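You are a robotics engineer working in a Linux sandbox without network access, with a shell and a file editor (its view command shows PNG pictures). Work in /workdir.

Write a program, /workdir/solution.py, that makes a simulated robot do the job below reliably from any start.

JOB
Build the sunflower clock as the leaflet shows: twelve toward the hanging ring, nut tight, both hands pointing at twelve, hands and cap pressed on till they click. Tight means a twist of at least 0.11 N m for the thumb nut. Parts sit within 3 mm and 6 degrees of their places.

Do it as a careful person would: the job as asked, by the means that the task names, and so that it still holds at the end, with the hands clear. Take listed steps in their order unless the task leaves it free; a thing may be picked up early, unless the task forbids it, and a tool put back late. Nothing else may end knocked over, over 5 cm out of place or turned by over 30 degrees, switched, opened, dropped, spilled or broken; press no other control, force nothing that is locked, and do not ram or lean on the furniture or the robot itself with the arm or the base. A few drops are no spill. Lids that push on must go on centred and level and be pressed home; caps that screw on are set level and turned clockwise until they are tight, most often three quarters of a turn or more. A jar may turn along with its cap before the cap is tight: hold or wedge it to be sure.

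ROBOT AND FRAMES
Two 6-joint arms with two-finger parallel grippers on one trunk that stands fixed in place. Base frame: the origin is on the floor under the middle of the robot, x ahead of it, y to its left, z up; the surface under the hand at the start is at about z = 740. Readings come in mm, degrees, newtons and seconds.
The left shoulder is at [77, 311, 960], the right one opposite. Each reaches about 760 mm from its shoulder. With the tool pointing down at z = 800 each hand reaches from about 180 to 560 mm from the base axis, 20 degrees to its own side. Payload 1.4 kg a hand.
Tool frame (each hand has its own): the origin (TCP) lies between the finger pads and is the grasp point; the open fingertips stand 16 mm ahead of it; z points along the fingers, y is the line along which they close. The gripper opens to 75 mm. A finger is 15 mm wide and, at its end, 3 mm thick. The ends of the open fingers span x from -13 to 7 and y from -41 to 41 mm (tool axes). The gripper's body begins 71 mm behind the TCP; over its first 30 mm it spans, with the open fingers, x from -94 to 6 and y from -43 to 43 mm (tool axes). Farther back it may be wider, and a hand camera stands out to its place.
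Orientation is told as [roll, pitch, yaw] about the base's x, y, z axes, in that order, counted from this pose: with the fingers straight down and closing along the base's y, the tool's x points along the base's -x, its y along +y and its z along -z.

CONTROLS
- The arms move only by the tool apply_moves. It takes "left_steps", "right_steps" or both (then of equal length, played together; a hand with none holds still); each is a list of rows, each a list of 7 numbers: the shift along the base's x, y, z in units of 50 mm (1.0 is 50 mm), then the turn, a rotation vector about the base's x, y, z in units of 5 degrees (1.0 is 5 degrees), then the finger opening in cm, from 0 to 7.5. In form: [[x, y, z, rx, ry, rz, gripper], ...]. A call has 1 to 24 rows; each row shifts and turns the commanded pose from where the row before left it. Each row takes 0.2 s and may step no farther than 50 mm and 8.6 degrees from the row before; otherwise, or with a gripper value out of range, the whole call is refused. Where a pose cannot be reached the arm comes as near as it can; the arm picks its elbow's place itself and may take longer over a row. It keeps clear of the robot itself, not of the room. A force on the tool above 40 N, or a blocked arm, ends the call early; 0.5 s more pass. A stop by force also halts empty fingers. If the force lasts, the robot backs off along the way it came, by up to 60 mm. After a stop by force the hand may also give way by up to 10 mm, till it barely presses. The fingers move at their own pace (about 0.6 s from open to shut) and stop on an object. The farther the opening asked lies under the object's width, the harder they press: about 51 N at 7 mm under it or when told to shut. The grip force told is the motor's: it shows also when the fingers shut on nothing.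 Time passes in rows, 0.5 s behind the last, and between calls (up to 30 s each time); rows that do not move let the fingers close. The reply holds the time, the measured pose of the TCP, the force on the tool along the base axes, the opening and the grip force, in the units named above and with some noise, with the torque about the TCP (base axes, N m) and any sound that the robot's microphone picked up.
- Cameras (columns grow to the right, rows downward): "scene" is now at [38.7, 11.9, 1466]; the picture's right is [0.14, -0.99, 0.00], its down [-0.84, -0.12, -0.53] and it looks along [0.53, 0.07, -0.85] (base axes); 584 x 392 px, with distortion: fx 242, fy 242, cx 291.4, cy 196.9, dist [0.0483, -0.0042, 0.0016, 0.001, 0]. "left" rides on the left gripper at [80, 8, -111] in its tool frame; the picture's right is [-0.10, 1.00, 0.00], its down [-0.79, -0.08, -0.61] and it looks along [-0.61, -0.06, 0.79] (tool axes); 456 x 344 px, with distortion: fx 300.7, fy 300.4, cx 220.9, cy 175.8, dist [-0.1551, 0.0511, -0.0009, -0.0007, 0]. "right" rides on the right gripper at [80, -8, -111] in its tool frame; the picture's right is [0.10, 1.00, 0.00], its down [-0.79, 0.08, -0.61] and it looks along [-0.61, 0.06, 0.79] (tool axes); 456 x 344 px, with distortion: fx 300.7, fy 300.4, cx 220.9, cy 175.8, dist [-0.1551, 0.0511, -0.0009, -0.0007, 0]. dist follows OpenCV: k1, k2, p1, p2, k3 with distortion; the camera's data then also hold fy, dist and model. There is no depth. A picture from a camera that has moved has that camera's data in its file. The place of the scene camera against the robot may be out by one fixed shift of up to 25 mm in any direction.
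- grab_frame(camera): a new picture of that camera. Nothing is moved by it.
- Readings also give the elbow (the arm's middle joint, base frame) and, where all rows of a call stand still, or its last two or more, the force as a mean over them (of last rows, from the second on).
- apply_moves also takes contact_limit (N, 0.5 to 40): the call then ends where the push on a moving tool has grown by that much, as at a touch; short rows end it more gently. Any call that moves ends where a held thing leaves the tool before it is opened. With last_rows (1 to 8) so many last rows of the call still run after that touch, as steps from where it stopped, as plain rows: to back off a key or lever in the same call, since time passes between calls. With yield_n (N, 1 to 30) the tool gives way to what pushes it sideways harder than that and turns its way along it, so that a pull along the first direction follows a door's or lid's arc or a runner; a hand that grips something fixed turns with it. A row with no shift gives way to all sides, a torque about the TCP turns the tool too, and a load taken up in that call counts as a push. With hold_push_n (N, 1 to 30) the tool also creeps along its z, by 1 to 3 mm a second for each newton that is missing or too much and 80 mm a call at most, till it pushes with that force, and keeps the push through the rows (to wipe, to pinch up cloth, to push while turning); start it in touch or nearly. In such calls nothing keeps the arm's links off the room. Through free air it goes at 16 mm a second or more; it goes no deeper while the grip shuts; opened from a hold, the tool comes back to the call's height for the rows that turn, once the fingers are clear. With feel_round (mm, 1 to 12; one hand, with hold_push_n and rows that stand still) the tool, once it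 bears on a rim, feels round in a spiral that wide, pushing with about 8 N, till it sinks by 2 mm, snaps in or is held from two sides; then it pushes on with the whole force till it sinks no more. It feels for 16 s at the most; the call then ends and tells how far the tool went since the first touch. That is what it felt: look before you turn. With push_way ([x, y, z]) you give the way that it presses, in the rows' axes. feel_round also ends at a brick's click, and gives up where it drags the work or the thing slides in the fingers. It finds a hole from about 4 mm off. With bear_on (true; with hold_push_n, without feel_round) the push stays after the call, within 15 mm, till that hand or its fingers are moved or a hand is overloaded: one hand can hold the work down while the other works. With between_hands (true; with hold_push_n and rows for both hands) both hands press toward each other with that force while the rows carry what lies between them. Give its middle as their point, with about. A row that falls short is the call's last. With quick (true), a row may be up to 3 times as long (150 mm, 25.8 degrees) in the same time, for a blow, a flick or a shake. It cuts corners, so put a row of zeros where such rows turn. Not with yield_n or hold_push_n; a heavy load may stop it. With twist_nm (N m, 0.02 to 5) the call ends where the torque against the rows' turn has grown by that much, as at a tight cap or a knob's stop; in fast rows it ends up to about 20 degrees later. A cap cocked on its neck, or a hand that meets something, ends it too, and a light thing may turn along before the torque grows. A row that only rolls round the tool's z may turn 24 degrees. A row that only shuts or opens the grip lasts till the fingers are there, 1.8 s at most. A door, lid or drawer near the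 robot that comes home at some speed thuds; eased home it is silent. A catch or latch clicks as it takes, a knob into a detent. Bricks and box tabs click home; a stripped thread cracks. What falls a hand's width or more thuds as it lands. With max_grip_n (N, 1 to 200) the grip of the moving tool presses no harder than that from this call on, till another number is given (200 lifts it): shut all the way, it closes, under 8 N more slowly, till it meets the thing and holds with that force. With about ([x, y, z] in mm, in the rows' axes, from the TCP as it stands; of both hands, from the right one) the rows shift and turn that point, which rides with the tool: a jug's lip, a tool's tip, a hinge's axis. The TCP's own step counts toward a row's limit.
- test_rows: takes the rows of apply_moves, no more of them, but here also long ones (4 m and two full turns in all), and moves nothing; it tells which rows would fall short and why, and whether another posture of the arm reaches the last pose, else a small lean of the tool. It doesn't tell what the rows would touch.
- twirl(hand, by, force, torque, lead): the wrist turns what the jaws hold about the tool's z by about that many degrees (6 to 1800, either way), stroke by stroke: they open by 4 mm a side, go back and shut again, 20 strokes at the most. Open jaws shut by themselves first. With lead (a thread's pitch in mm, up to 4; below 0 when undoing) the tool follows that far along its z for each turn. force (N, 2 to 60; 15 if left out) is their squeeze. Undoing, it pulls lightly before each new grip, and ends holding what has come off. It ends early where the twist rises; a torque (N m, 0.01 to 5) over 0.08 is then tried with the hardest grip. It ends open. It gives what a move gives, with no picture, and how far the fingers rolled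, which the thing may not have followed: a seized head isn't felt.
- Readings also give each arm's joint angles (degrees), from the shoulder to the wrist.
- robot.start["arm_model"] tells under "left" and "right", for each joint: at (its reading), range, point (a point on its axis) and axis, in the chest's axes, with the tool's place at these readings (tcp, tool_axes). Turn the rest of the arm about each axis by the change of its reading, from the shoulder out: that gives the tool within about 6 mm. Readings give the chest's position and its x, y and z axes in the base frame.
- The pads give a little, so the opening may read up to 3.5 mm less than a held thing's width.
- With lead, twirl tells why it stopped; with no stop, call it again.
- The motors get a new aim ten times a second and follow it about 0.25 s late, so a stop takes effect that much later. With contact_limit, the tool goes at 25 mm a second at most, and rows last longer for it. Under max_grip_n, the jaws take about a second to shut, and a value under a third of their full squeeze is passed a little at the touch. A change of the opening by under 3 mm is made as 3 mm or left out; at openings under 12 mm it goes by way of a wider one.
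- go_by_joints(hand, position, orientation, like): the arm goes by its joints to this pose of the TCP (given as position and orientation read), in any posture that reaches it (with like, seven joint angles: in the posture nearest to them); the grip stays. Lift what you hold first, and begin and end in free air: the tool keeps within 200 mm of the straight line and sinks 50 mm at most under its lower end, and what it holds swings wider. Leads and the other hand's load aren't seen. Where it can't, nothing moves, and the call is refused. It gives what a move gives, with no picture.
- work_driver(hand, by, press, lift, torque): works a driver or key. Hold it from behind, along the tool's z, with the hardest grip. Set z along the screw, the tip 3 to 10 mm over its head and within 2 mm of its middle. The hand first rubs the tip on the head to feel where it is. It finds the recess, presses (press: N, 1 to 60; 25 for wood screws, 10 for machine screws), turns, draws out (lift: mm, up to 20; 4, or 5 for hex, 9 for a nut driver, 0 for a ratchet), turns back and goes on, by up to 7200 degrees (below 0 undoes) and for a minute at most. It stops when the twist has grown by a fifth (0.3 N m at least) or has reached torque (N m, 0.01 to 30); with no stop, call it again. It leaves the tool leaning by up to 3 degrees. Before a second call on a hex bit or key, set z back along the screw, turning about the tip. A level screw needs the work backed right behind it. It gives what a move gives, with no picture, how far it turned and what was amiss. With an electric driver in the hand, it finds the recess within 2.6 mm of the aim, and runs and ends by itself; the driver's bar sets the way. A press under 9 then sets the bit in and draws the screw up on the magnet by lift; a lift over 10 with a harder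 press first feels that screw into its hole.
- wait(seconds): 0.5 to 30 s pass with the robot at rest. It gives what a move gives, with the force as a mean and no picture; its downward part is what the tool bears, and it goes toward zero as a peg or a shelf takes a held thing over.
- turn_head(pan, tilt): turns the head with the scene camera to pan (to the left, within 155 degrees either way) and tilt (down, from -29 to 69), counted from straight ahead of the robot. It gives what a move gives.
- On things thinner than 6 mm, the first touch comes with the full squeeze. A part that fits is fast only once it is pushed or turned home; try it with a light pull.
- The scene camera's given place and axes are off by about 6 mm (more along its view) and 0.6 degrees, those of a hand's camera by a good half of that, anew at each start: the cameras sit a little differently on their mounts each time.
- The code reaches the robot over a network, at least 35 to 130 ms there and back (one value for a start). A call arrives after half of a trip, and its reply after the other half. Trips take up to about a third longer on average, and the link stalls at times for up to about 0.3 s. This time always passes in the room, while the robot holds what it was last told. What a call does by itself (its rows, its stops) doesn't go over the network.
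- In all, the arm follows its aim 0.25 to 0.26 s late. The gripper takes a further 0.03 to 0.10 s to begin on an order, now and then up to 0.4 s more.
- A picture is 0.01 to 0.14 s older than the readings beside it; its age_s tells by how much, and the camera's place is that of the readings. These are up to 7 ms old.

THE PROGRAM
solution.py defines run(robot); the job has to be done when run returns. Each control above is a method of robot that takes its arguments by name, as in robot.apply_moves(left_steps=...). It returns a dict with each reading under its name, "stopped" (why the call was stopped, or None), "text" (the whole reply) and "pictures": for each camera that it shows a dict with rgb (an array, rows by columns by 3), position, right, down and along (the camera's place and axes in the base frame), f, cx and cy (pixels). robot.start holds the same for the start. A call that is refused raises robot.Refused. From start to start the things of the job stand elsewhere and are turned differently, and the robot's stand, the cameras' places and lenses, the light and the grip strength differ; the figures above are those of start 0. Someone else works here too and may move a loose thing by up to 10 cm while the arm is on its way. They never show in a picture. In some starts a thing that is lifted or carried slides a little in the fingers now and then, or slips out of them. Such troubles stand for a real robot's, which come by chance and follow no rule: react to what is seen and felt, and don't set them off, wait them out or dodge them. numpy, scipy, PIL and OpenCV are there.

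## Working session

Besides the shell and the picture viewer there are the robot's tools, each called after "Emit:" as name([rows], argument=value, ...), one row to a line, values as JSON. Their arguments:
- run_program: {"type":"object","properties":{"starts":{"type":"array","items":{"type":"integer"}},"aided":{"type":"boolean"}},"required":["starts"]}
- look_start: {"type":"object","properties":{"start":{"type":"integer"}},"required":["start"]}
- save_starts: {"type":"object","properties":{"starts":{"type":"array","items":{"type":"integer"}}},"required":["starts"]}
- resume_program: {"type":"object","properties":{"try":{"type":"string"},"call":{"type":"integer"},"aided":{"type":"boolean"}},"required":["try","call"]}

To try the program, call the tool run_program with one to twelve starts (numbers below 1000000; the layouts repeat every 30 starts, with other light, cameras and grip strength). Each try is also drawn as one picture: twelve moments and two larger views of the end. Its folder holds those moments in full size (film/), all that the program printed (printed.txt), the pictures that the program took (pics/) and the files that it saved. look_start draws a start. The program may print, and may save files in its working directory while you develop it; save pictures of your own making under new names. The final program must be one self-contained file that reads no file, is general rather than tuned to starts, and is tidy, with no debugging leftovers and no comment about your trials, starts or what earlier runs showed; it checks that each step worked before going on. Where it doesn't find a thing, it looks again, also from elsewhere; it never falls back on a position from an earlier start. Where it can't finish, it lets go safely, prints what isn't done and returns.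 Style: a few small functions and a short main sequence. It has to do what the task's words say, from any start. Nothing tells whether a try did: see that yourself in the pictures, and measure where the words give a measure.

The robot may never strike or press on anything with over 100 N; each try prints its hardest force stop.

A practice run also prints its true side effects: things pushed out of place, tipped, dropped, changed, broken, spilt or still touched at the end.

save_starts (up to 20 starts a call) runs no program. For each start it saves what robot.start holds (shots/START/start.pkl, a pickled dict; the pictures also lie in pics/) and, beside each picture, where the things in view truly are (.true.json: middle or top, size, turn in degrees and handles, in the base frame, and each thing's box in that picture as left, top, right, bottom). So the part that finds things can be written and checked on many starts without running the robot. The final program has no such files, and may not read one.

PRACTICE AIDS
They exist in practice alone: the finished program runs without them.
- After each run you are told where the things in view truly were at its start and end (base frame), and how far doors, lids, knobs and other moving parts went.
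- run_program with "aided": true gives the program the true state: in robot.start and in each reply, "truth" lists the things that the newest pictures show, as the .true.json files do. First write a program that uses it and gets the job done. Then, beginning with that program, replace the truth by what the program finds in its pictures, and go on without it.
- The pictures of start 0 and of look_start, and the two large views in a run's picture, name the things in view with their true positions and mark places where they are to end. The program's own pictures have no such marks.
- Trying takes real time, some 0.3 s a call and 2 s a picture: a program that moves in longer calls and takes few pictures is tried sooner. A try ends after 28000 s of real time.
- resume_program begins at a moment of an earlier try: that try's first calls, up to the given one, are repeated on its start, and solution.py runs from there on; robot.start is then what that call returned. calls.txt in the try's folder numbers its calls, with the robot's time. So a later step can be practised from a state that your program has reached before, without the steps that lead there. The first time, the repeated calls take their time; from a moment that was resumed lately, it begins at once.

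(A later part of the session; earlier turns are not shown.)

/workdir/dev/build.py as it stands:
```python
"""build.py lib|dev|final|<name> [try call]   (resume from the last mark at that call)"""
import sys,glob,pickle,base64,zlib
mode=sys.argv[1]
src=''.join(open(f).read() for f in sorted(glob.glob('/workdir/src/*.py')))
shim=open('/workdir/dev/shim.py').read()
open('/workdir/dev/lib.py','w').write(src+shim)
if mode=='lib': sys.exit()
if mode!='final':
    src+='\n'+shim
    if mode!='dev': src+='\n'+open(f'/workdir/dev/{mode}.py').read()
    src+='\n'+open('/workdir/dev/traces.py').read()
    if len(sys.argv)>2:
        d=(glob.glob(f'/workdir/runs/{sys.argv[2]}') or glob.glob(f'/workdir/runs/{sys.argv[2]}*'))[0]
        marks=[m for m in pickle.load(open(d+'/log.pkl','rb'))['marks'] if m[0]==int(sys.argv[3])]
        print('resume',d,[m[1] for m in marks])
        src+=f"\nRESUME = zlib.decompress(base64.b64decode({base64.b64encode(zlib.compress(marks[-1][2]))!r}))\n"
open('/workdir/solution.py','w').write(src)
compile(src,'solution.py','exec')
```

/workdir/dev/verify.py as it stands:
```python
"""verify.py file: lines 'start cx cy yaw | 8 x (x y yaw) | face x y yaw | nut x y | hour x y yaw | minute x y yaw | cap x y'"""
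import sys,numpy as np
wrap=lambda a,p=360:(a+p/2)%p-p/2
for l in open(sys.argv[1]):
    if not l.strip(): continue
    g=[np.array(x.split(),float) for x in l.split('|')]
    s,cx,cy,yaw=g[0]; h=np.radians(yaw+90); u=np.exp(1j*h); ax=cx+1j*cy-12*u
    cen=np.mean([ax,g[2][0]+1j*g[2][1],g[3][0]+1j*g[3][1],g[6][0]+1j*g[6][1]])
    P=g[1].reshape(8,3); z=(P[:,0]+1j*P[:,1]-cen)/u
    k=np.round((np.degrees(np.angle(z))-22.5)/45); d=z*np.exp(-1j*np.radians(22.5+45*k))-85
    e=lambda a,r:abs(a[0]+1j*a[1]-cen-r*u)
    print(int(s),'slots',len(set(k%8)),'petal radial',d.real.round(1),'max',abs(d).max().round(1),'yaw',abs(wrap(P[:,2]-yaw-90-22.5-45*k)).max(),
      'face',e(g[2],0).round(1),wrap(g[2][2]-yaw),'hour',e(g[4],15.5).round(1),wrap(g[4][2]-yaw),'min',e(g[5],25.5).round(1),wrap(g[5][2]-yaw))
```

Emit:
run_program(starts=[182,183,184,186,187,188,190,192,194,196,198,199])

```text
start 182: the program ran to its end; ended at 1323 s after 1128 calls; force stops 0; side effects: none; picture: runs/050_start182/film.png
truly, at the start (base frame, mm): clock back middle [559.0, 107.0, 794.0], turned -91.0 degrees; wooden petal middle [367.0, 426.0, 752.0], turned -49.0 degrees; wooden petal middle [505.0, 332.0, 754.0], turned 89.0 degrees; wooden petal middle [597.0, 336.0, 754.0], turned -72.0 degrees; wooden petal middle [733.0, 398.0, 751.0], turned -93.0 degrees; wooden petal middle [334.0, -51.0, 745.0], turned 99.0 degrees; wooden petal middle [460.0, -321.0, 751.0], turned 4.0 degrees; wooden petal middle [588.0, 501.0, 754.0], turned -88.0 degrees; wooden petal middle [657.0, 455.0, 754.0], turned 89.0 degrees; seed face middle [689.0, -211.0, 758.0], turned -176.0 degrees; thumb nut middle [492.0, 444.0, 753.0], turned 19.0 degrees; hour hand middle [447.0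, -226.0, 753.0], turned -91.0 degrees; sunflower clock parts board middle [547.0, 108.0, 744.0], turned -91.0 degrees
truly, at the end (base frame, mm): clock back middle [450.0, 46.0, 794.0], turned -89.0 degrees; wooden petal middle [517.0, 15.0, 778.0], turned -21.0 degrees; wooden petal middle [516.0, 81.0, 778.0], turned 24.0 degrees; wooden petal middle [470.0, 125.0, 778.0], turned 68.0 degrees; wooden petal middle [361.0, 12.0, 778.0], turned -156.0 degrees; wooden petal middle [471.0, -32.0, 778.0], turned -67.0 degrees; wooden petal middle [406.0, -34.0, 778.0], turned -112.0 degrees; wooden petal middle [404.0, 124.0, 778.0], turned 114.0 degrees; wooden petal middle [360.0, 77.0, 778.0], turned 159.0 degrees; seed face middle [437.0, 46.0, 792.0], turned -89.0 degrees; thumb nut middle [438.0, 46.0, 805.0], turned -46.0 degrees; hour hand middle [454.0, 46.0, 817.0], turned -89.0 degrees; minute hand middle [464.0, 46.0, 828.0], turned -89.0 degrees; end cap middle [438.0, 46.0, 839.0], turned 34.0 degrees; coffee bean beaker middle [340.0, -650.0, 920.0], turned 90.0 degrees; sponge middle [485.0, -555.0, 896.0]
The clock is built.

start 183: the program ran to its end; ended at 601 s after 468 calls; force stops 0; side effects: none; picture: runs/050_start183/film.png
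truly, at the start (base frame, mm): clock back middle [567.0, 105.0, 794.0], turned -90.0 degrees; wooden petal middle [293.0, 266.0, 745.0], turned -101.0 degrees; wooden petal middle [446.0, 323.0, 754.0], turned 146.0 degrees; wooden petal middle [585.0, 329.0, 754.0], turned 90.0 degrees; wooden petal middle [687.0, 330.0, 754.0], turned 99.0 degrees; wooden petal middle [232.0, -40.0, 745.0], turned 49.0 degrees; wooden petal middle [510.0, -119.0, 754.0], turned -90.0 degrees; wooden petal middle [531.0, 465.0, 754.0], turned 91.0 degrees; wooden petal middle [678.0, 508.0, 754.0], turned 39.0 degrees; seed face middle [627.0, -144.0, 758.0], turned -2.0 degrees; thumb nut middle [477.0, 511.0, 753.0], turned 90.0 degrees; hour hand middle [461.0, -230.0, 753.0], turned -90.0 degrees; end cap middle [349.0, 418.0, 746.0], turned 106.0 degrees; sunflower clock parts board middle [555.0, 105.0, 744.0], turned -90.0 degrees
truly, at the end (base frame, mm): clock back middle [480.0, 46.0, 794.0], turned -94.0 degrees; wooden petal middle [554.0, 232.0, 754.0], turned 1.0 degrees; wooden petal middle [446.0, 323.0, 754.0], turned 146.0 degrees; wooden petal middle [585.0, 329.0, 754.0], turned 90.0 degrees; wooden petal middle [687.0, 330.0, 754.0], turned 99.0 degrees; wooden petal middle [269.0, 99.0, 745.0], turned -80.0 degrees; wooden petal middle [494.0, -33.0, 778.0], turned -72.0 degrees; wooden petal middle [531.0, 465.0, 754.0], turned 91.0 degrees; wooden petal middle [678.0, 508.0, 754.0], turned 39.0 degrees; seed face middle [627.0, -144.0, 758.0], turned -2.0 degrees; thumb nut middle [477.0, 511.0, 753.0], turned 90.0 degrees; hour hand middle [461.0, -230.0, 753.0], turned -90.0 degrees; minute hand middle [581.0, -255.0, 753.0], turned -90.0 degrees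; end cap middle [349.0, 418.0, 746.0], turned 106.0 degrees; coffee bean beaker middle [340.0, -650.0, 920.0], turned 90.0 degrees; sponge middle [485.0, -555.0, 896.0]
Missed: the petal does not sit right.
Missed: the petal is not in the hand.
Missed: the clock is not where it was.
Missed: the clock is not where it was.
Missed: the clock is not where it was.
Missed: the clock is not where it was.
Missed: the clock is not where it was.
Missed: the clock is not where it was.
Not done: gave up after 8 tries. On the clock: ['petal'].

start 184: the program ran to its end; ended at 1484 s after 1191 calls; force stops 0; side effects: none; picture: runs/050_start184/film.png
truly, at the start (base frame, mm): clock back middle [567.0, 105.0, 794.0], turned -90.0 degrees; wooden petal middle [453.0, 361.0, 754.0], turned -146.0 degrees; wooden petal middle [239.0, 183.0, 745.0], turned -136.0 degrees; wooden petal middle [585.0, 329.0, 754.0], turned 90.0 degrees; wooden petal middle [660.0, 329.0, 754.0], turned 90.0 degrees; wooden petal middle [360.0, -44.0, 751.0], turned -160.0 degrees; wooden petal middle [442.0, -127.0, 754.0], turned 174.0 degrees; wooden petal middle [728.0, 454.0, 753.0], turned 95.0 degrees; wooden petal middle [601.0, 463.0, 754.0], turned 56.0 degrees; seed face middle [615.0, -130.0, 758.0], turned 42.0 degrees; thumb nut middle [494.0, 469.0, 753.0], turned 114.0 degrees; hour hand middle [461.0, -230.0, 753.0], turned -90.0 degrees; end cap middle [440.0, 559.0, 747.0], turned 167.0 degrees; sunflower clock parts board middle [555.0, 105.0, 744.0], turned -90.0 degrees
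truly, at the end (base frame, mm): clock back middle [459.0, 48.0, 794.0], turned -89.0 degrees; wooden petal middle [523.0, 83.0, 778.0], turned 24.0 degrees; wooden petal middle [525.0, 17.0, 778.0], turned -22.0 degrees; wooden petal middle [476.0, 128.0, 778.0], turned 71.0 degrees; wooden petal middle [366.0, 79.0, 778.0], turned 159.0 degrees; wooden petal middle [480.0, -30.0, 778.0], turned -67.0 degrees; wooden petal middle [415.0, -30.0, 778.0], turned -113.0 degrees; wooden petal middle [369.0, 14.0, 778.0], turned -156.0 degrees; wooden petal middle [412.0, 126.0, 778.0], turned 114.0 degrees; seed face middle [446.0, 48.0, 792.0], turned -88.0 degrees; thumb nut middle [447.0, 48.0, 805.0], turned 46.0 degrees; hour hand middle [462.0, 48.0, 817.0], turned -89.0 degrees; minute hand middle [472.0, 48.0, 828.0], turned -89.0 degrees; end cap middle [447.0, 48.0, 839.0], turned 136.0 degrees; coffee bean beaker middle [340.0, -650.0, 920.0], turned 90.0 degrees; sponge middle [485.0, -555.0, 896.0]
Missed: the petal is not where it was.
Missed: the fingers did not get down beside the face.
The clock is built.

start 186: the program ran to its end; ended at 1309 s after 1092 calls; force stops 0; side effects: none; picture: runs/050_start186/film.png
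truly, at the start (base frame, mm): clock back middle [567.0, 5.0, 794.0], turned -90.0 degrees; wooden petal middle [365.0, 227.0, 750.0], turned -102.0 degrees; wooden petal middle [429.0, 394.0, 754.0], turned -179.0 degrees; wooden petal middle [585.0, 229.0, 754.0], turned 90.0 degrees; wooden petal middle [712.0, 305.0, 754.0], turned -162.0 degrees; wooden petal middle [354.0, -154.0, 750.0], turned -34.0 degrees; wooden petal middle [510.0, -219.0, 754.0], turned -90.0 degrees; wooden petal middle [589.0, 330.0, 754.0], turned -171.0 degrees; wooden petal middle [674.0, 436.0, 752.0], turned -61.0 degrees; seed face middle [630.0, -235.0, 758.0], turned -90.0 degrees; thumb nut middle [505.0, 335.0, 753.0], turned -90.0 degrees; hour hand middle [461.0, -330.0, 753.0], turned -90.0 degrees; minute hand middle [581.0, -355.0, 753.0], turned -90.0 degrees; end cap middle [269.0, 184.0, 746.0], turned 35.0 degrees; sunflower clock parts board middle [555.0, 5.0, 744.0], turned -90.0 degrees
truly, at the end (base frame, mm): clock back middle [449.0, 50.0, 794.0], turned -89.0 degrees; wooden petal middle [516.0, 19.0, 778.0], turned -22.0 degrees; wooden petal middle [515.0, 83.0, 778.0], turned 23.0 degrees; wooden petal middle [403.0, 129.0, 778.0], turned 113.0 degrees; wooden petal middle [360.0, 17.0, 778.0], turned -157.0 degrees; wooden petal middle [469.0, -27.0, 778.0], turned -68.0 degrees; wooden petal middle [405.0, -29.0, 778.0], turned -112.0 degrees; wooden petal middle [468.0, 129.0, 778.0], turned 68.0 degrees; wooden petal middle [358.0, 82.0, 778.0], turned 158.0 degrees; seed face middle [436.0, 51.0, 792.0], turned -89.0 degrees; thumb nut middle [437.0, 50.0, 805.0], turned -160.0 degrees; hour hand middle [452.0, 50.0, 817.0], turned -90.0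 degrees; minute hand middle [462.0, 51.0, 828.0], turned -89.0 degrees; end cap middle [437.0, 50.0, 839.0], turned 79.0 degrees; sponge middle [485.0, -655.0, 896.0]
Missed: the left arm was stopped (stopped in row 6 (left hand): the held thing left the tool; the commanded pose is now the measured one).
The clock is built.

start 187: the program ran to its end; ended at 1344 s after 1142 calls; force stops 0; side effects: none; picture: runs/050_start187/film.png
truly, at the start (base frame, mm): clock back middle [567.0, 105.0, 794.0], turned -90.0 degrees; wooden petal middle [368.0, 286.0, 750.0], turned 102.0 degrees; wooden petal middle [372.0, 478.0, 752.0], turned -173.0 degrees; wooden petal middle [585.0, 329.0, 754.0], turned 90.0 degrees; wooden petal middle [667.0, 342.0, 754.0], turned 64.0 degrees; wooden petal middle [356.0, 1.0, 751.0], turned -167.0 degrees; wooden petal middle [510.0, -119.0, 754.0], turned -90.0 degrees; wooden petal middle [538.0, 486.0, 754.0], turned 179.0 degrees; wooden petal middle [705.0, 488.0, 754.0], turned -114.0 degrees; seed face middle [630.0, -135.0, 758.0], turned -90.0 degrees; thumb nut middle [505.0, 435.0, 753.0], turned -90.0 degrees; hour hand middle [461.0, -230.0, 753.0], turned -90.0 degrees; end cap middle [297.0, 337.0, 746.0], turned 97.0 degrees; sunflower clock parts board middle [555.0, 105.0, 744.0], turned -90.0 degrees
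truly, at the end (base frame, mm): clock back middle [454.0, 51.0, 794.0], turned -89.0 degrees; wooden petal middle [523.0, 20.0, 778.0], turned -21.0 degrees; wooden petal middle [521.0, 86.0, 778.0], turned 24.0 degrees; wooden petal middle [407.0, 129.0, 778.0], turned 114.0 degrees; wooden petal middle [364.0, 82.0, 778.0], turned 159.0 degrees; wooden petal middle [476.0, -27.0, 778.0], turned -66.0 degrees; wooden petal middle [412.0, -28.0, 778.0], turned -111.0 degrees; wooden petal middle [473.0, 131.0, 778.0], turned 69.0 degrees; wooden petal middle [366.0, 17.0, 778.0], turned -156.0 degrees; seed face middle [441.0, 52.0, 792.0], turned -88.0 degrees; thumb nut middle [442.0, 51.0, 805.0], turned -160.0 degrees; hour hand middle [457.0, 51.0, 817.0], turned -89.0 degrees; minute hand middle [467.0, 52.0, 828.0], turned -88.0 degrees; end cap middle [442.0, 51.0, 839.0], turned 23.0 degrees; coffee bean beaker middle [340.0, -650.0, 920.0], turned 90.0 degrees; sponge middle [485.0, -555.0, 896.0]
The clock is built.

start 188: the program ran to its end; ended at 1348 s after 1079 calls; force stops 0; side effects: none; picture: runs/050_start188/film.png
truly, at the start (base frame, mm): clock back middle [567.0, 105.0, 794.0], turned -90.0 degrees; wooden petal middle [432.0, 384.0, 754.0], turned -85.0 degrees; wooden petal middle [311.0, 333.0, 745.0], turned -123.0 degrees; wooden petal middle [585.0, 329.0, 754.0], turned 90.0 degrees; wooden petal middle [713.0, 364.0, 754.0], turned -13.0 degrees; wooden petal middle [487.0, -131.0, 754.0], turned -163.0 degrees; wooden petal middle [319.0, -30.0, 745.0], turned 37.0 degrees; wooden petal middle [574.0, 449.0, 754.0], turned -103.0 degrees; wooden petal middle [691.0, 475.0, 754.0], turned -9.0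 degrees; seed face middle [630.0, -135.0, 758.0], turned -90.0 degrees; thumb nut middle [487.0, 482.0, 753.0], turned -118.0 degrees; hour hand middle [461.0, -230.0, 753.0], turned -90.0 degrees; minute hand middle [581.0, -255.0, 753.0], turned -90.0 degrees; end cap middle [303.0, 417.0, 746.0], turned 165.0 degrees; coffee bean beaker middle [340.0, -650.0, 920.0], turned 90.0 degrees; sponge middle [485.0, -555.0, 896.0]
truly, at the end (base frame, mm): clock back middle [454.0, 44.0, 794.0], turned -89.0 degrees; wooden petal middle [518.0, 77.0, 778.0], turned 24.0 degrees; wooden petal middle [521.0, 12.0, 778.0], turned -21.0 degrees; wooden petal middle [473.0, 122.0, 778.0], turned 68.0 degrees; wooden petal middle [364.0, 10.0, 778.0], turned -156.0 degrees; wooden petal middle [410.0, -37.0, 778.0], turned -111.0 degrees; wooden petal middle [475.0, -34.0, 778.0], turned -66.0 degrees; wooden petal middle [408.0, 121.0, 778.0], turned 113.0 degrees; wooden petal middle [362.0, 75.0, 778.0], turned 159.0 degrees; seed face middle [441.0, 44.0, 792.0], turned -89.0 degrees; thumb nut middle [441.0, 44.0, 805.0], turned 167.0 degrees; hour hand middle [457.0, 44.0, 817.0], turned -89.0 degrees; minute hand middle [467.0, 44.0, 828.0], turned -89.0 degrees; end cap middle [441.0, 44.0, 839.0], turned 88.0 degrees; coffee bean beaker middle [340.0, -650.0, 920.0], turned 90.0 degrees; sponge middle [485.0, -555.0, 896.0]
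The clock is built.

start 190: the program ran to its end; ended at 1398 s after 1187 calls; force stops 1, the hardest at 40 N; side effects: none; picture: runs/050_start190/film.png
truly, at the start (base frame, mm): clock back middle [567.0, 105.0, 794.0], turned -90.0 degrees; wooden petal middle [360.0, 269.0, 750.0], turned 138.0 degrees; wooden petal middle [359.0, 469.0, 750.0], turned -131.0 degrees; wooden petal middle [585.0, 329.0, 754.0], turned 90.0 degrees; wooden petal middle [660.0, 329.0, 754.0], turned 90.0 degrees; wooden petal middle [358.0, -126.0, 751.0], turned 22.0 degrees; wooden petal middle [425.0, -323.0, 753.0], turned 93.0 degrees; wooden petal middle [571.0, 484.0, 754.0], turned 92.0 degrees; wooden petal middle [671.0, 465.0, 754.0], turned 152.0 degrees; seed face middle [605.0, -144.0, 758.0], turned -25.0 degrees; thumb nut middle [503.0, 517.0, 753.0], turned -36.0 degrees; hour hand middle [461.0, -230.0, 753.0], turned -90.0 degrees; minute hand middle [581.0, -255.0, 753.0], turned -90.0 degrees; end cap middle [457.0, 356.0, 755.0], turned 133.0 degrees; sponge middle [485.0, -555.0, 896.0]; sunflower clock parts board middle [555.0, 105.0, 744.0], turned -90.0 degrees
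truly, at the end (base frame, mm): clock back middle [455.0, 48.0, 794.0], turned -88.0 degrees; wooden petal middle [521.0, 19.0, 778.0], turned -20.0 degrees; wooden petal middle [519.0, 83.0, 778.0], turned 25.0 degrees; wooden petal middle [472.0, 127.0, 778.0], turned 70.0 degrees; wooden petal middle [364.0, 77.0, 778.0], turned 160.0 degrees; wooden petal middle [476.0, -29.0, 778.0], turned -66.0 degrees; wooden petal middle [412.0, -33.0, 778.0], turned -111.0 degrees; wooden petal middle [408.0, 126.0, 778.0], turned 113.0 degrees; wooden petal middle [366.0, 13.0, 778.0], turned -156.0 degrees; seed face middle [442.0, 47.0, 792.0], turned -88.0 degrees; thumb nut middle [442.0, 47.0, 805.0], turned -113.0 degrees; hour hand middle [458.0, 48.0, 817.0], turned -88.0 degrees; minute hand middle [468.0, 48.0, 828.0], turned -88.0 degrees; end cap middle [442.0, 47.0, 839.0], turned 87.0 degrees; coffee bean beaker middle [340.0, -650.0, 920.0], turned 90.0 degrees; sponge middle [485.0, -555.0, 896.0]
Missed: the right arm was stopped (stopped in row 1 (right hand): the force on the tool passed its limit at 40 N (the readings are from after the stop); the commanded pose is now the measured one).
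Missed: the left arm was stopped (stopped in row 6 (left hand): the held thing left the tool; the commanded pose is now the measured one).
The clock is built.

start 192: the program ran to its end; ended at 1349 s after 1131 calls; force stops 0; side effects: none; picture: runs/050_start192/film.png
truly, at the start (base frame, mm): clock back middle [567.0, 105.0, 794.0], turned -90.0 degrees; wooden petal middle [471.0, 313.0, 754.0], turned 15.0 degrees; wooden petal middle [448.0, 514.0, 754.0], turned 127.0 degrees; wooden petal middle [585.0, 329.0, 754.0], turned 90.0 degrees; wooden petal middle [680.0, 368.0, 754.0], turned -3.0 degrees; wooden petal middle [287.0, -9.0, 745.0], turned -6.0 degrees; wooden petal middle [347.0, -145.0, 745.0], turned 111.0 degrees; wooden petal middle [622.0, 514.0, 754.0], turned -26.0 degrees; wooden petal middle [728.0, 507.0, 753.0], turned 103.0 degrees; seed face middle [630.0, -135.0, 758.0], turned -90.0 degrees; thumb nut middle [505.0, 435.0, 753.0], turned -90.0 degrees; hour hand middle [461.0, -230.0, 753.0], turned -90.0 degrees; minute hand middle [581.0, -255.0, 753.0], turned -90.0 degrees; end cap middle [322.0, 356.0, 746.0], turned 71.0 degrees
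truly, at the end (base frame, mm): clock back middle [458.0, 51.0, 794.0], turned -88.0 degrees; wooden petal middle [524.0, 22.0, 778.0], turned -20.0 degrees; wooden petal middle [522.0, 87.0, 778.0], turned 26.0 degrees; wooden petal middle [475.0, 130.0, 778.0], turned 71.0 degrees; wooden petal middle [368.0, 80.0, 778.0], turned 160.0 degrees; wooden petal middle [416.0, -28.0, 778.0], turned -110.0 degrees; wooden petal middle [480.0, -28.0, 778.0], turned -68.0 degrees; wooden petal middle [411.0, 129.0, 778.0], turned 114.0 degrees; wooden petal middle [370.0, 15.0, 778.0], turned -154.0 degrees; seed face middle [446.0, 51.0, 792.0], turned -88.0 degrees; thumb nut middle [446.0, 51.0, 805.0], turned -172.0 degrees; hour hand middle [462.0, 51.0, 817.0], turned -87.0 degrees; minute hand middle [472.0, 52.0, 828.0], turned -88.0 degrees; end cap middle [446.0, 51.0, 839.0], turned 27.0 degrees; coffee bean beaker middle [340.0, -650.0, 920.0], turned 90.0 degrees; sponge middle [485.0, -555.0, 896.0]
The clock is built.

start 194: the program ran to its end; ended at 1390 s after 1211 calls; force stops 0; side effects: none; picture: runs/050_start194/film.png
truly, at the start (base frame, mm): clock back middle [558.0, 167.0, 794.0], turned -90.0 degrees; wooden petal middle [482.0, 413.0, 754.0], turned 80.0 degrees; wooden petal middle [305.0, 455.0, 745.0], turned -73.0 degrees; wooden petal middle [575.0, 391.0, 754.0], turned 90.0 degrees; wooden petal middle [711.0, 429.0, 754.0], turned 0.0 degrees; wooden petal middle [350.0, 30.0, 751.0], turned 144.0 degrees; wooden petal middle [501.0, -57.0, 754.0], turned -90.0 degrees; wooden petal middle [624.0, 568.0, 754.0], turned 87.0 degrees; wooden petal middle [715.0, 545.0, 754.0], turned 141.0 degrees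; seed face middle [621.0, -73.0, 758.0], turned -90.0 degrees; thumb nut middle [488.0, 581.0, 753.0], turned 149.0 degrees; hour hand middle [451.0, -168.0, 753.0], turned -90.0 degrees; minute hand middle [571.0, -193.0, 753.0], turned -90.0 degrees; end cap middle [416.0, 547.0, 755.0], turned 160.0 degrees; coffee bean beaker middle [340.0, -600.0, 920.0], turned 90.0 degrees; sponge middle [485.0, -505.0, 896.0]
truly, at the end (base frame, mm): clock back middle [449.0, 45.0, 794.0], turned -88.0 degrees; wooden petal middle [512.0, 79.0, 778.0], turned 24.0 degrees; wooden petal middle [516.0, 15.0, 778.0], turned -20.0 degrees; wooden petal middle [466.0, 124.0, 778.0], turned 69.0 degrees; wooden petal middle [358.0, 73.0, 778.0], turned 160.0 degrees; wooden petal middle [407.0, -35.0, 778.0], turned -111.0 degrees; wooden petal middle [471.0, -32.0, 778.0], turned -65.0 degrees; wooden petal middle [401.0, 123.0, 778.0], turned 114.0 degrees; wooden petal middle [359.0, 9.0, 778.0], turned -155.0 degrees; seed face middle [436.0, 45.0, 792.0], turned -90.0 degrees; thumb nut middle [436.0, 44.0, 805.0], turned 56.0 degrees; hour hand middle [452.0, 45.0, 817.0], turned -88.0 degrees; minute hand middle [462.0, 45.0, 828.0], turned -88.0 degrees; end cap middle [436.0, 44.0, 839.0], turned 102.0 degrees; coffee bean beaker middle [340.0, -600.0, 920.0], turned 90.0 degrees; sponge middle [485.0, -505.0, 896.0]
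The clock is built.

start 196: the program ran to its end; ended at 1404 s after 1138 calls; force stops 0; side effects: none; picture: runs/050_start196/film.png
truly, at the start (base frame, mm): clock back middle [567.0, 5.0, 794.0], turned -90.0 degrees; wooden petal middle [236.0, 131.0, 745.0], turned -46.0 degrees; wooden petal middle [483.0, 257.0, 754.0], turned 73.0 degrees; wooden petal middle [585.0, 229.0, 754.0], turned 90.0 degrees; wooden petal middle [660.0, 229.0, 754.0], turned 90.0 degrees; wooden petal middle [361.0, -192.0, 750.0], turned -57.0 degrees; wooden petal middle [517.0, -423.0, 752.0], turned -160.0 degrees; wooden petal middle [580.0, 414.0, 754.0], turned 176.0 degrees; wooden petal middle [731.0, 286.0, 752.0], turned 94.0 degrees; seed face middle [567.0, -235.0, 758.0], turned 5.0 degrees; thumb nut middle [487.0, 417.0, 753.0], turned 44.0 degrees; hour hand middle [461.0, -330.0, 753.0], turned -90.0 degrees; end cap middle [331.0, 241.0, 746.0], turned -20.0 degrees; sunflower clock parts board middle [555.0, 5.0, 744.0], turned -90.0 degrees
truly, at the end (base frame, mm): clock back middle [458.0, 49.0, 794.0], turned -90.0 degrees; wooden petal middle [523.0, 16.0, 778.0], turned -23.0 degrees; wooden petal middle [523.0, 81.0, 778.0], turned 23.0 degrees; wooden petal middle [478.0, 127.0, 778.0], turned 67.0 degrees; wooden petal middle [367.0, 81.0, 778.0], turned 158.0 degrees; wooden petal middle [478.0, -30.0, 778.0], turned -67.0 degrees; wooden petal middle [414.0, -30.0, 778.0], turned -112.0 degrees; wooden petal middle [413.0, 127.0, 778.0], turned 113.0 degrees; wooden petal middle [367.0, 16.0, 778.0], turned -158.0 degrees; seed face middle [445.0, 48.0, 792.0], turned -90.0 degrees; thumb nut middle [446.0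, 49.0, 805.0], turned 80.0 degrees; hour hand middle [461.0, 49.0, 817.0], turned -90.0 degrees; minute hand middle [471.0, 49.0, 828.0], turned -90.0 degrees; end cap middle [446.0, 49.0, 839.0], turned -37.0 degrees; sponge middle [485.0, -655.0, 896.0]
The clock is built.

start 198: the program ran to its end; ended at 1463 s after 1240 calls; force stops 0; side effects: none; picture: runs/050_start198/film.png
truly, at the start (base frame, mm): clock back middle [563.0, 109.0, 794.0], turned -90.0 degrees; wooden petal middle [379.0, 368.0, 754.0], turned 151.0 degrees; wooden petal middle [504.0, 333.0, 754.0], turned 90.0 degrees; wooden petal middle [579.0, 333.0, 754.0], turned 90.0 degrees; wooden petal middle [654.0, 333.0, 754.0], turned 90.0 degrees; wooden petal middle [355.0, -36.0, 751.0], turned 152.0 degrees; wooden petal middle [506.0, -115.0, 754.0], turned -90.0 degrees; wooden petal middle [579.0, 458.0, 754.0], turned 90.0 degrees; wooden petal middle [675.0, 510.0, 754.0], turned 163.0 degrees; seed face middle [626.0, -131.0, 758.0], turned -90.0 degrees; thumb nut middle [500.0, 421.0, 753.0], turned -162.0 degrees; hour hand middle [457.0, -226.0, 753.0], turned -90.0 degrees; end cap middle [404.0, 480.0, 755.0], turned 142.0 degrees; sunflower clock parts board middle [550.0, 109.0, 744.0], turned -90.0 degrees
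truly, at the end (base frame, mm): clock back middle [426.0, 74.0, 793.0], turned -86.0 degrees; wooden petal middle [493.0, 47.0, 779.0], turned -18.0 degrees; wooden petal middle [488.0, 111.0, 779.0], turned 27.0 degrees; wooden petal middle [440.0, 154.0, 778.0], turned 72.0 degrees; wooden petal middle [333.0, 100.0, 775.0], turned 161.0 degrees; wooden petal middle [451.0, -2.0, 778.0], turned -63.0 degrees; wooden petal middle [387.0, -7.0, 776.0], turned -110.0 degrees; wooden petal middle [375.0, 150.0, 776.0], turned 117.0 degrees; wooden petal middle [338.0, 35.0, 775.0], turned -154.0 degrees; seed face middle [413.0, 73.0, 791.0], turned -86.0 degrees; thumb nut middle [413.0, 73.0, 804.0], turned 100.0 degrees; hour hand middle [429.0, 74.0, 816.0], turned -85.0 degrees; minute hand middle [438.0, 75.0, 827.0], turned -85.0 degrees; end cap middle [413.0, 73.0, 838.0], turned 70.0 degrees; coffee bean beaker middle [340.0, -650.0, 920.0], turned 90.0 degrees; sponge middle [485.0, -555.0, 896.0]
Missed: the face did not go over the pin.
The clock is built.

start 199: the program ran to its end; ended at 1378 s after 1089 calls; force stops 0; side effects: none; picture: runs/050_start199/film.png
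truly, at the start (base frame, mm): clock back middle [555.0, 57.0, 794.0], turned -91.0 degrees; wooden petal middle [467.0, 292.0, 754.0], turned 142.0 degrees; wooden petal middle [336.0, 262.0, 750.0], turned -154.0 degrees; wooden petal middle [577.0, 280.0, 754.0], turned 89.0 degrees; wooden petal middle [727.0, 468.0, 752.0], turned -75.0 degrees; wooden petal middle [348.0, -171.0, 750.0], turned 74.0 degrees; wooden petal middle [493.0, -166.0, 754.0], turned -91.0 degrees; wooden petal middle [639.0, 475.0, 754.0], turned -93.0 degrees; wooden petal middle [669.0, 331.0, 754.0], turned 133.0 degrees; seed face middle [613.0, -184.0, 758.0], turned -91.0 degrees; thumb nut middle [505.0, 445.0, 753.0], turned -16.0 degrees; hour hand middle [441.0, -276.0, 753.0], turned -91.0 degrees; minute hand middle [561.0, -303.0, 753.0], turned -91.0 degrees; end cap middle [399.0, 428.0, 755.0], turned -29.0 degrees; sunflower clock parts board middle [542.0, 57.0, 744.0], turned -91.0 degrees
truly, at the end (base frame, mm): clock back middle [442.0, 48.0, 794.0], turned -88.0 degrees; wooden petal middle [505.0, 84.0, 778.0], turned 26.0 degrees; wooden petal middle [508.0, 19.0, 778.0], turned -20.0 degrees; wooden petal middle [459.0, 128.0, 778.0], turned 71.0 degrees; wooden petal middle [353.0, 12.0, 778.0], turned -155.0 degrees; wooden petal middle [464.0, -29.0, 778.0], turned -66.0 degrees; wooden petal middle [401.0, -31.0, 778.0], turned -111.0 degrees; wooden petal middle [394.0, 126.0, 778.0], turned 115.0 degrees; wooden petal middle [350.0, 77.0, 778.0], turned 160.0 degrees; seed face middle [429.0, 48.0, 792.0], turned -88.0 degrees; thumb nut middle [430.0, 48.0, 805.0], turned -101.0 degrees; hour hand middle [445.0, 48.0, 817.0], turned -88.0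 degrees; minute hand middle [455.0, 49.0, 828.0], turned -88.0 degrees; end cap middle [430.0, 48.0, 839.0], turned -73.0 degrees; sponge middle [485.0, -605.0, 896.0]
Missed: the petal is not where it was.
The clock is built.
```

```bash
cd /workdir; cat > /tmp/v050.txt <<'E'
182 450 46 -89|517 15 -21 516 81 24 470 125 68 361 12 -156 471 -32 -67 406 -34 -112 404 124 114 360 77 159|437 46 -89|438 46|454 46 -89|464 46 -89|438 46
184 459 48 -89|523 83 24 525 17 -22 476 128 71 366 79 159 480 -30 -67 415 -30 -113 369 14 -156 412 126 114|446 48 -88|447 48|462 48 -89|472 48 -89|447 48
186 449 50 -89|516 19 -22 515 83 23 403 129 113 360 17 -157 469 -27 -68 405 -29 -112 468 129 68 358 82 158|436 51 -89|437 50|452 50 -90|462 51 -89|437 50
187 454 51 -89|523 20 -21 521 86 24 407 129 114 364 82 159 476 -27 -66 412 -28 -111 473 131 69 366 17 -156|441 52 -88|442 51|457 51 -89|467 52 -88|442 51
188 454 44 -89|518 77 24 521 12 -21 473 122 68 364 10 -156 410 -37 -111 475 -34 -66 408 121 113 362 75 159|441 44 -89|441 44|457 44 -89|467 44 -89|441 44
190 455 48 -88|521 19 -20 519 83 25 472 127 70 364 77 160 476 -29 -66 412 -33 -111 408 126 113 366 13 -156|442 47 -88|442 47|458 48 -88|468 48 -88|442 47
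192 458 51 -88|524 22 -20 522 87 26 475 130 71 368 80 160 416 -28 -110 480 -28 -68 411 129 114 370 15 -154|446 51 -88|446 51|462 51 -87|472 52 -88|446 51
194 449 45 -88|512 79 24 516 15 -20 466 124 69 358 73 160 407 -35 -111 471 -32 -65 401 123 114 359 9 -155|436 45 -90|436 44|452 45 -88|462 45 -88|436 44
196 458 49 -90|523 16 -23 523 81 23 478 127 67 367 81 158 478 -30 -67 414 -30 -112 413 127 113 367 16 -158|445 48 -90|446 49|461 49 -90|471 49 -90|446 49
198 426 74 -86|493 47 -18 488 111 27 440 154 72 333 100 161 451 -2 -63 387 -7 -110 375 150 117 338 35 -154|413 73 -86|413 73|429 74 -85|438 75 -85|413 73
199 442 48 -88|505 84 26 508 19 -20 459 128 71 353 12 -155 464 -29 -66 401 -31 -111 394 126 115 350 77 160|429 48 -88|430 48|445 48 -88|455 49 -88|430 48
E
python3 dev/verify.py /tmp/v050.txt; ls runs/050_start183/pics | grep png | wc -l; ls runs/050_start183/pics | grep png | tail -70 | tr '\n' ' '
```

```text
182 slots 8 petal radial [ 0.1  0.7  0.4 -1.1 -0.3  1.   0.  -1.3] max 1.3 yaw 0.5 face 0.8 0.0 hour 0.8 0.0 min 0.8 0.0
184 slots 8 petal radial [-1.1 -0.9  0.2  1.5 -0.3 -0.8 -0.2  0.4] max 2.1 yaw 2.5 face 0.8 1.0 hour 0.3 0.0 min 0.5 0.0
186 slots 8 petal radial [ 0.2 -0.2  0.7 -1.4 -1.3  0.3 -0.2 -0.1] max 1.8 yaw 1.5 face 1.1 0.0 hour 0.5 -1.0 min 0.4 0.0
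187 slots 8 petal radial [ 2.   1.6  0.2 -1.4  0.4 -0.4  0.7 -1.9] max 2.2 yaw 0.5 face 1.1 1.0 hour 0.5 0.0 min 0.4 1.0
188 slots 8 petal radial [-1.4  0.9 -0.7 -0.6  1.8 -0.1 -1.1  0.1] max 1.9 yaw 0.5 face 0.3 0.0 hour 0.3 0.0 min 0.5 0.0
190 slots 8 petal radial [-1.4 -0.3  0.2 -1.2 -1.7  0.7  1.  -1.5] max 1.9 yaw 1.5 face 0.3 0.0 hour 0.4 0.0 min 0.3 0.0
192 slots 8 petal radial [-1.8 -0.9 -0.7 -1.7 -0.6  0.9  0.6 -1. ] max 2.0 yaw 2.5 face 0.1 0.0 hour 0.7 1.0 min 0.6 0.0
194 slots 8 petal radial [-1.7 -0.  -0.  -1.7 -0.4 -1.1  1.1 -0. ] max 1.8 yaw 0.5 face 0.7 -2.0 hour 0.3 0.0 min 0.4 0.0
196 slots 8 petal radial [-1.1 -1.3 -0.4  0.1  0.1 -0.1 -0.2  0.3] max 1.3 yaw 0.5 face 1.1 0.0 hour 0.4 0.0 min 0.4 0.0
198 slots 8 petal radial [-1.1 -1.2  0.3 -0.3 -1.  -0.8  0.9 -0.7] max 1.3 yaw 1.5 face 0.3 0.0 hour 0.3 1.0 min 0.7 1.0
199 slots 8 petal radial [-1.6 -1.6  0.3 -0.3 -0.8 -1.   0.9 -0.1] max 2.3 yaw 1.5 face 0.8 0.0 hour 0.5 0.0 min 0.3 0.0
117
181_right.png 183_right.png 185_right.png 187_right.png 189_right.png 191_right.png 193_right.png 195_right.png 197_right.png 200_right.png 202_right.png 204_right.png 206_right.png 209_right.png 217_left.png 220_left.png 228_left.png 234_left.png 236_left.png 238_left.png 240_left.png 242_left.png 244_left.png 246_left.png 248_left.png 250_left.png 252_left.png 254_left.png 257_left.png 259_left.png 261_left.png 263_left.png 265_left.png 267_left.png 269_left.png 271_left.png 273_left.png 275_left.png 278_left.png 286_left.png 288_left.png 297_left.png 301_left.png 315_left.png 317_left.png 328_left.png 338_left.png 340_left.png 350_left.png 355_left.png 370_left.png 372_left.png 379_left.png 383_left.png 397_left.png 399_left.png 410_left.png 414_left.png 428_left.png 430_left.png 440_left.png 444_left.png 458_left.png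 460_left.png 468_left.png 472_left.png 486_left.png 488_left.png 497_left.png 502_left.png 
```

View /workdir/runs/050_start183/film.png

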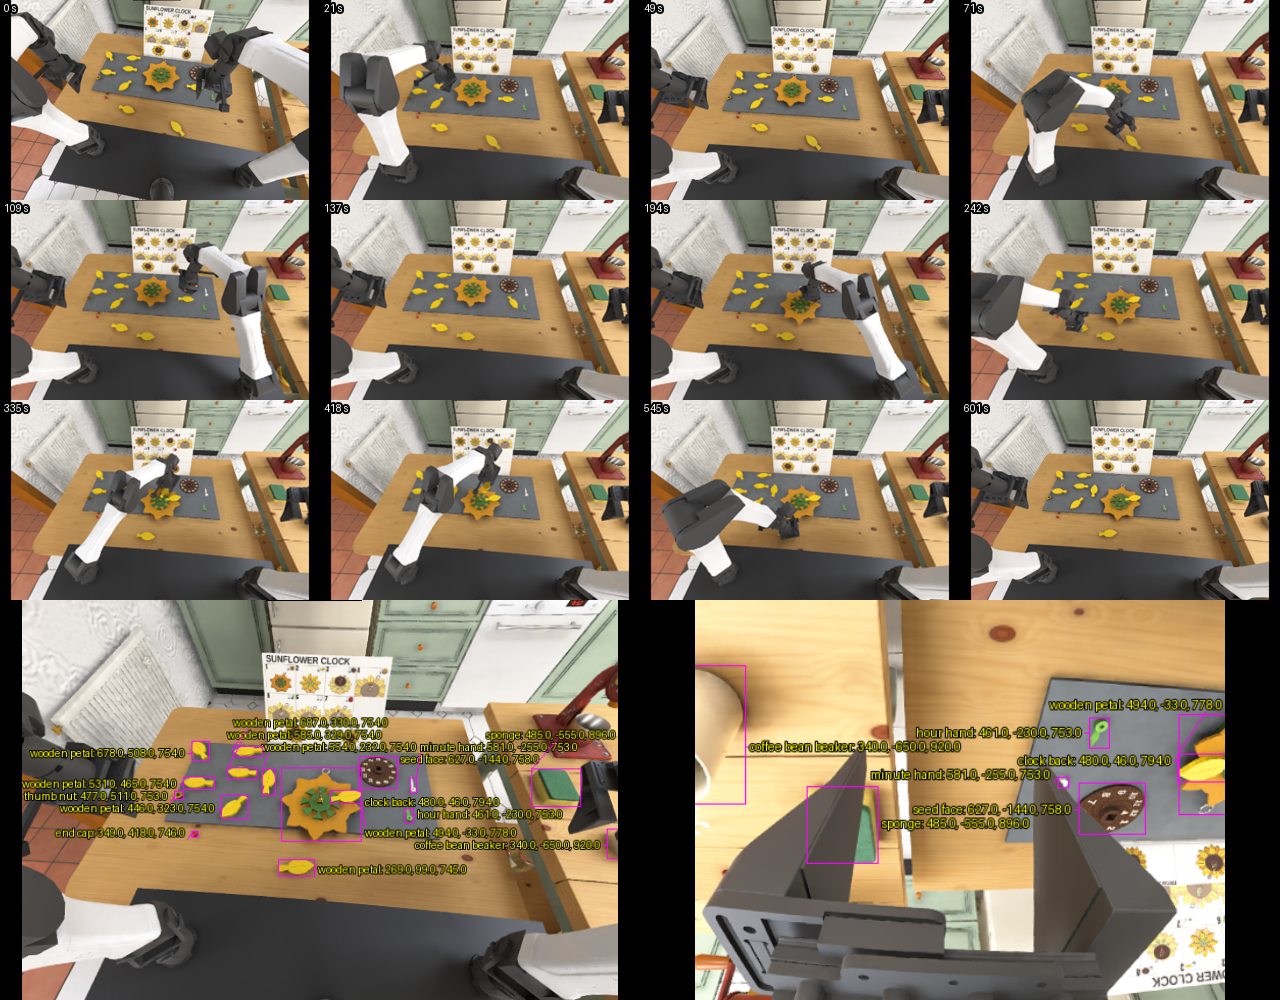

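```bash
cd /workdir; python3 -c "
from PIL import Image, ImageDraw
ns=[217,220,228,234,236,246,257,267,275,278,286,288,297,301,315,317,328,338,340,350]
m=Image.new('RGB',(380*5,287*4))
for i,n in enumerate(ns):
    im=Image.open(f'runs/050_start183/pics/{n}_left.png').rotate(180).resize((380,287));ImageDraw.Draw(im).text((4,4),str(n),fill=(255,0,255))
    m.paste(im,((i%5)*380,(i//5)*287))
m.save('/tmp/m.png')
"
```

```text
(no output)
```

View /tmp/m.png

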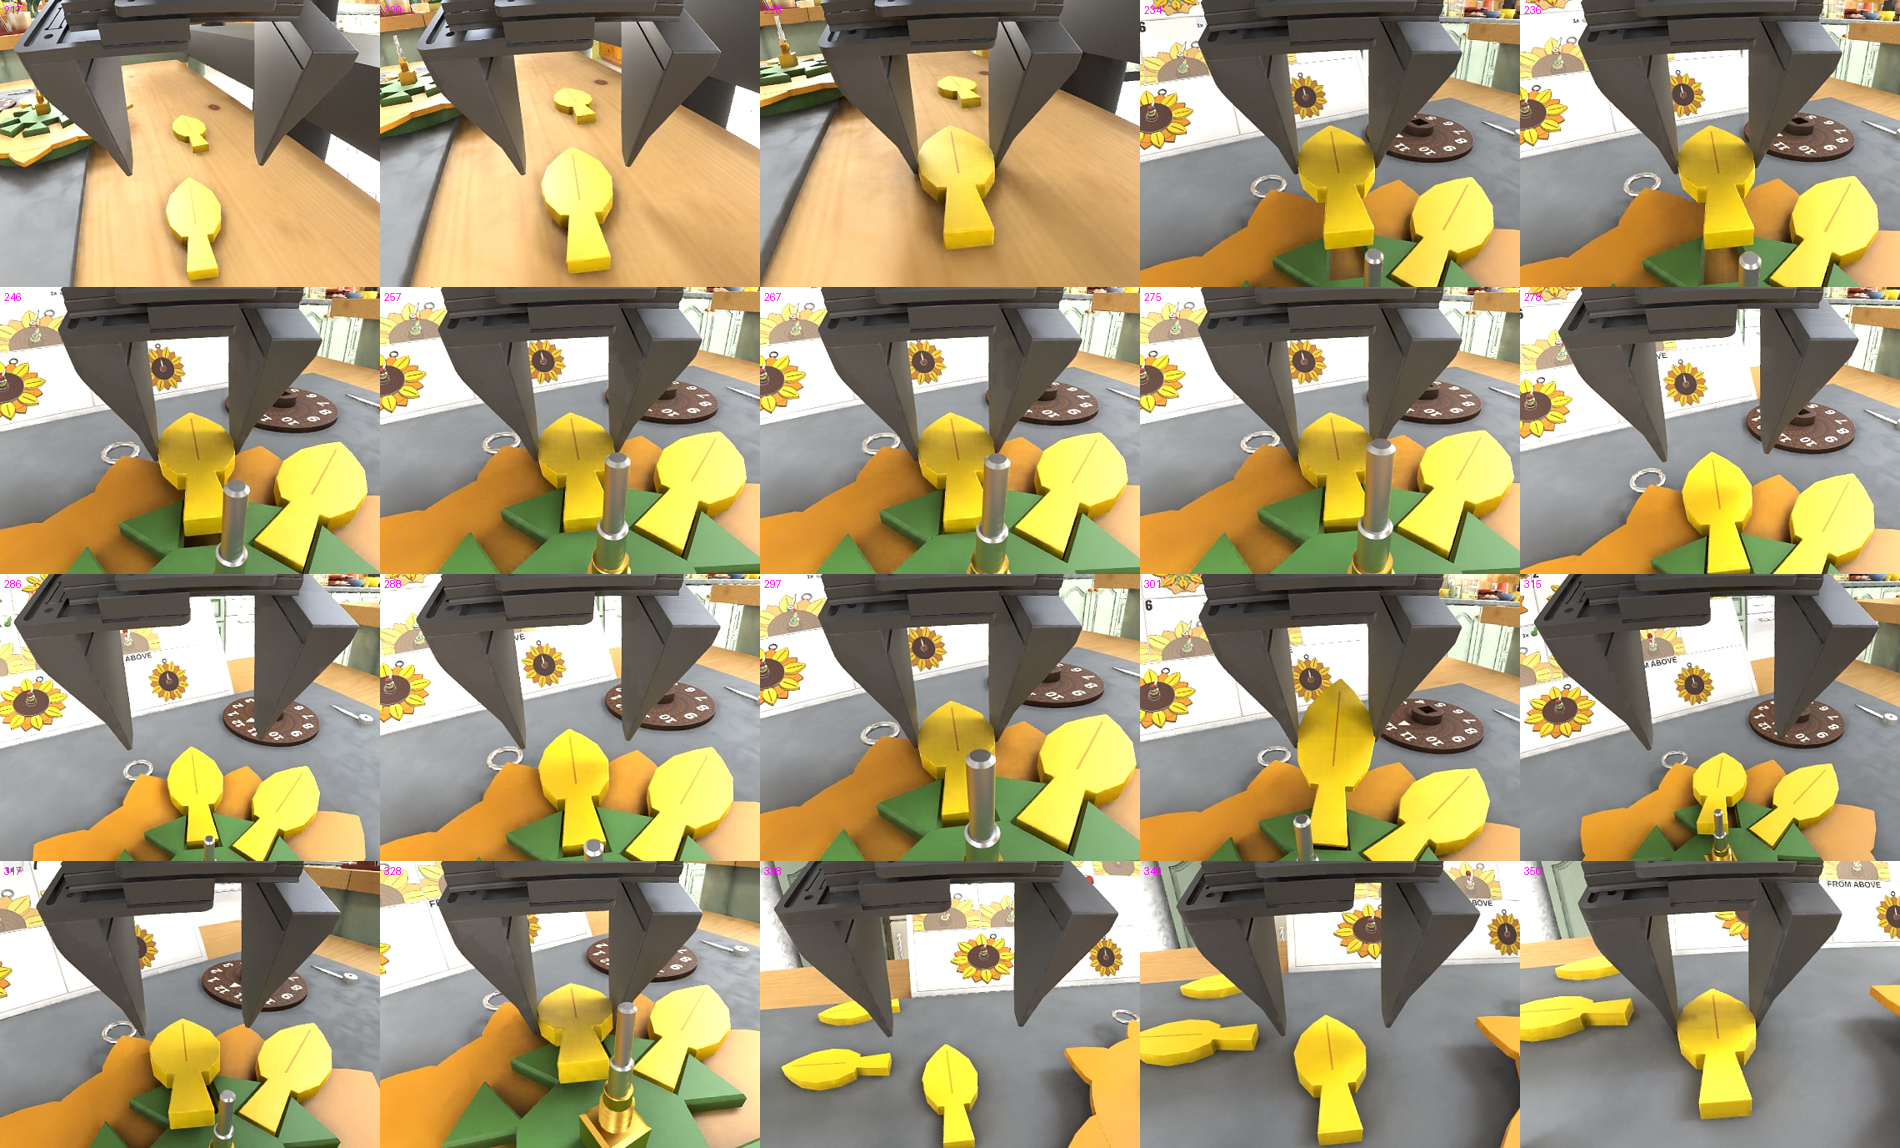

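```bash
cd /workdir; python3 -c "
from PIL import Image, ImageDraw
import glob
fs=sorted(glob.glob('runs/050_start183/pics/*.png'),key=lambda f:int(f.split('/')[-1].split('_')[0]))
print([f.split('/')[-1][:-4] for f in fs[:48]])
ns=[355,383,414,444,472,502]
m=Image.new('RGB',(456*3,344*2))
for i,n in enumerate(ns):
    im=Image.open(f'runs/050_start183/pics/{n}_left.png').rotate(180);ImageDraw.Draw(im).text((4,4),str(n),fill=(255,0,255))
    m.paste(im,((i%3)*456,(i//3)*344))
m.save('/tmp/m.png')
"; cd dev; python3 build.py dev
```

```text
['000_scene', '000_left', '000_right', '005_scene', '006_left', '009_left', '013_left', '016_left', '020_left', '021_right', '027_right', '031_right', '034_right', '038_right', '042_scene', '043_scene', '044_scene', '048_right', '055_left', '057_left', '068_left', '085_right', '087_right', '096_right', '110_left', '113_left', '124_left', '130_right', '132_right', '140_right', '145_right', '147_right', '149_right', '151_right', '153_right', '155_right', '157_right', '159_right', '162_right', '164_right', '166_right', '168_right', '170_right', '172_right', '174_right', '176_right', '179_right', '181_right']
```

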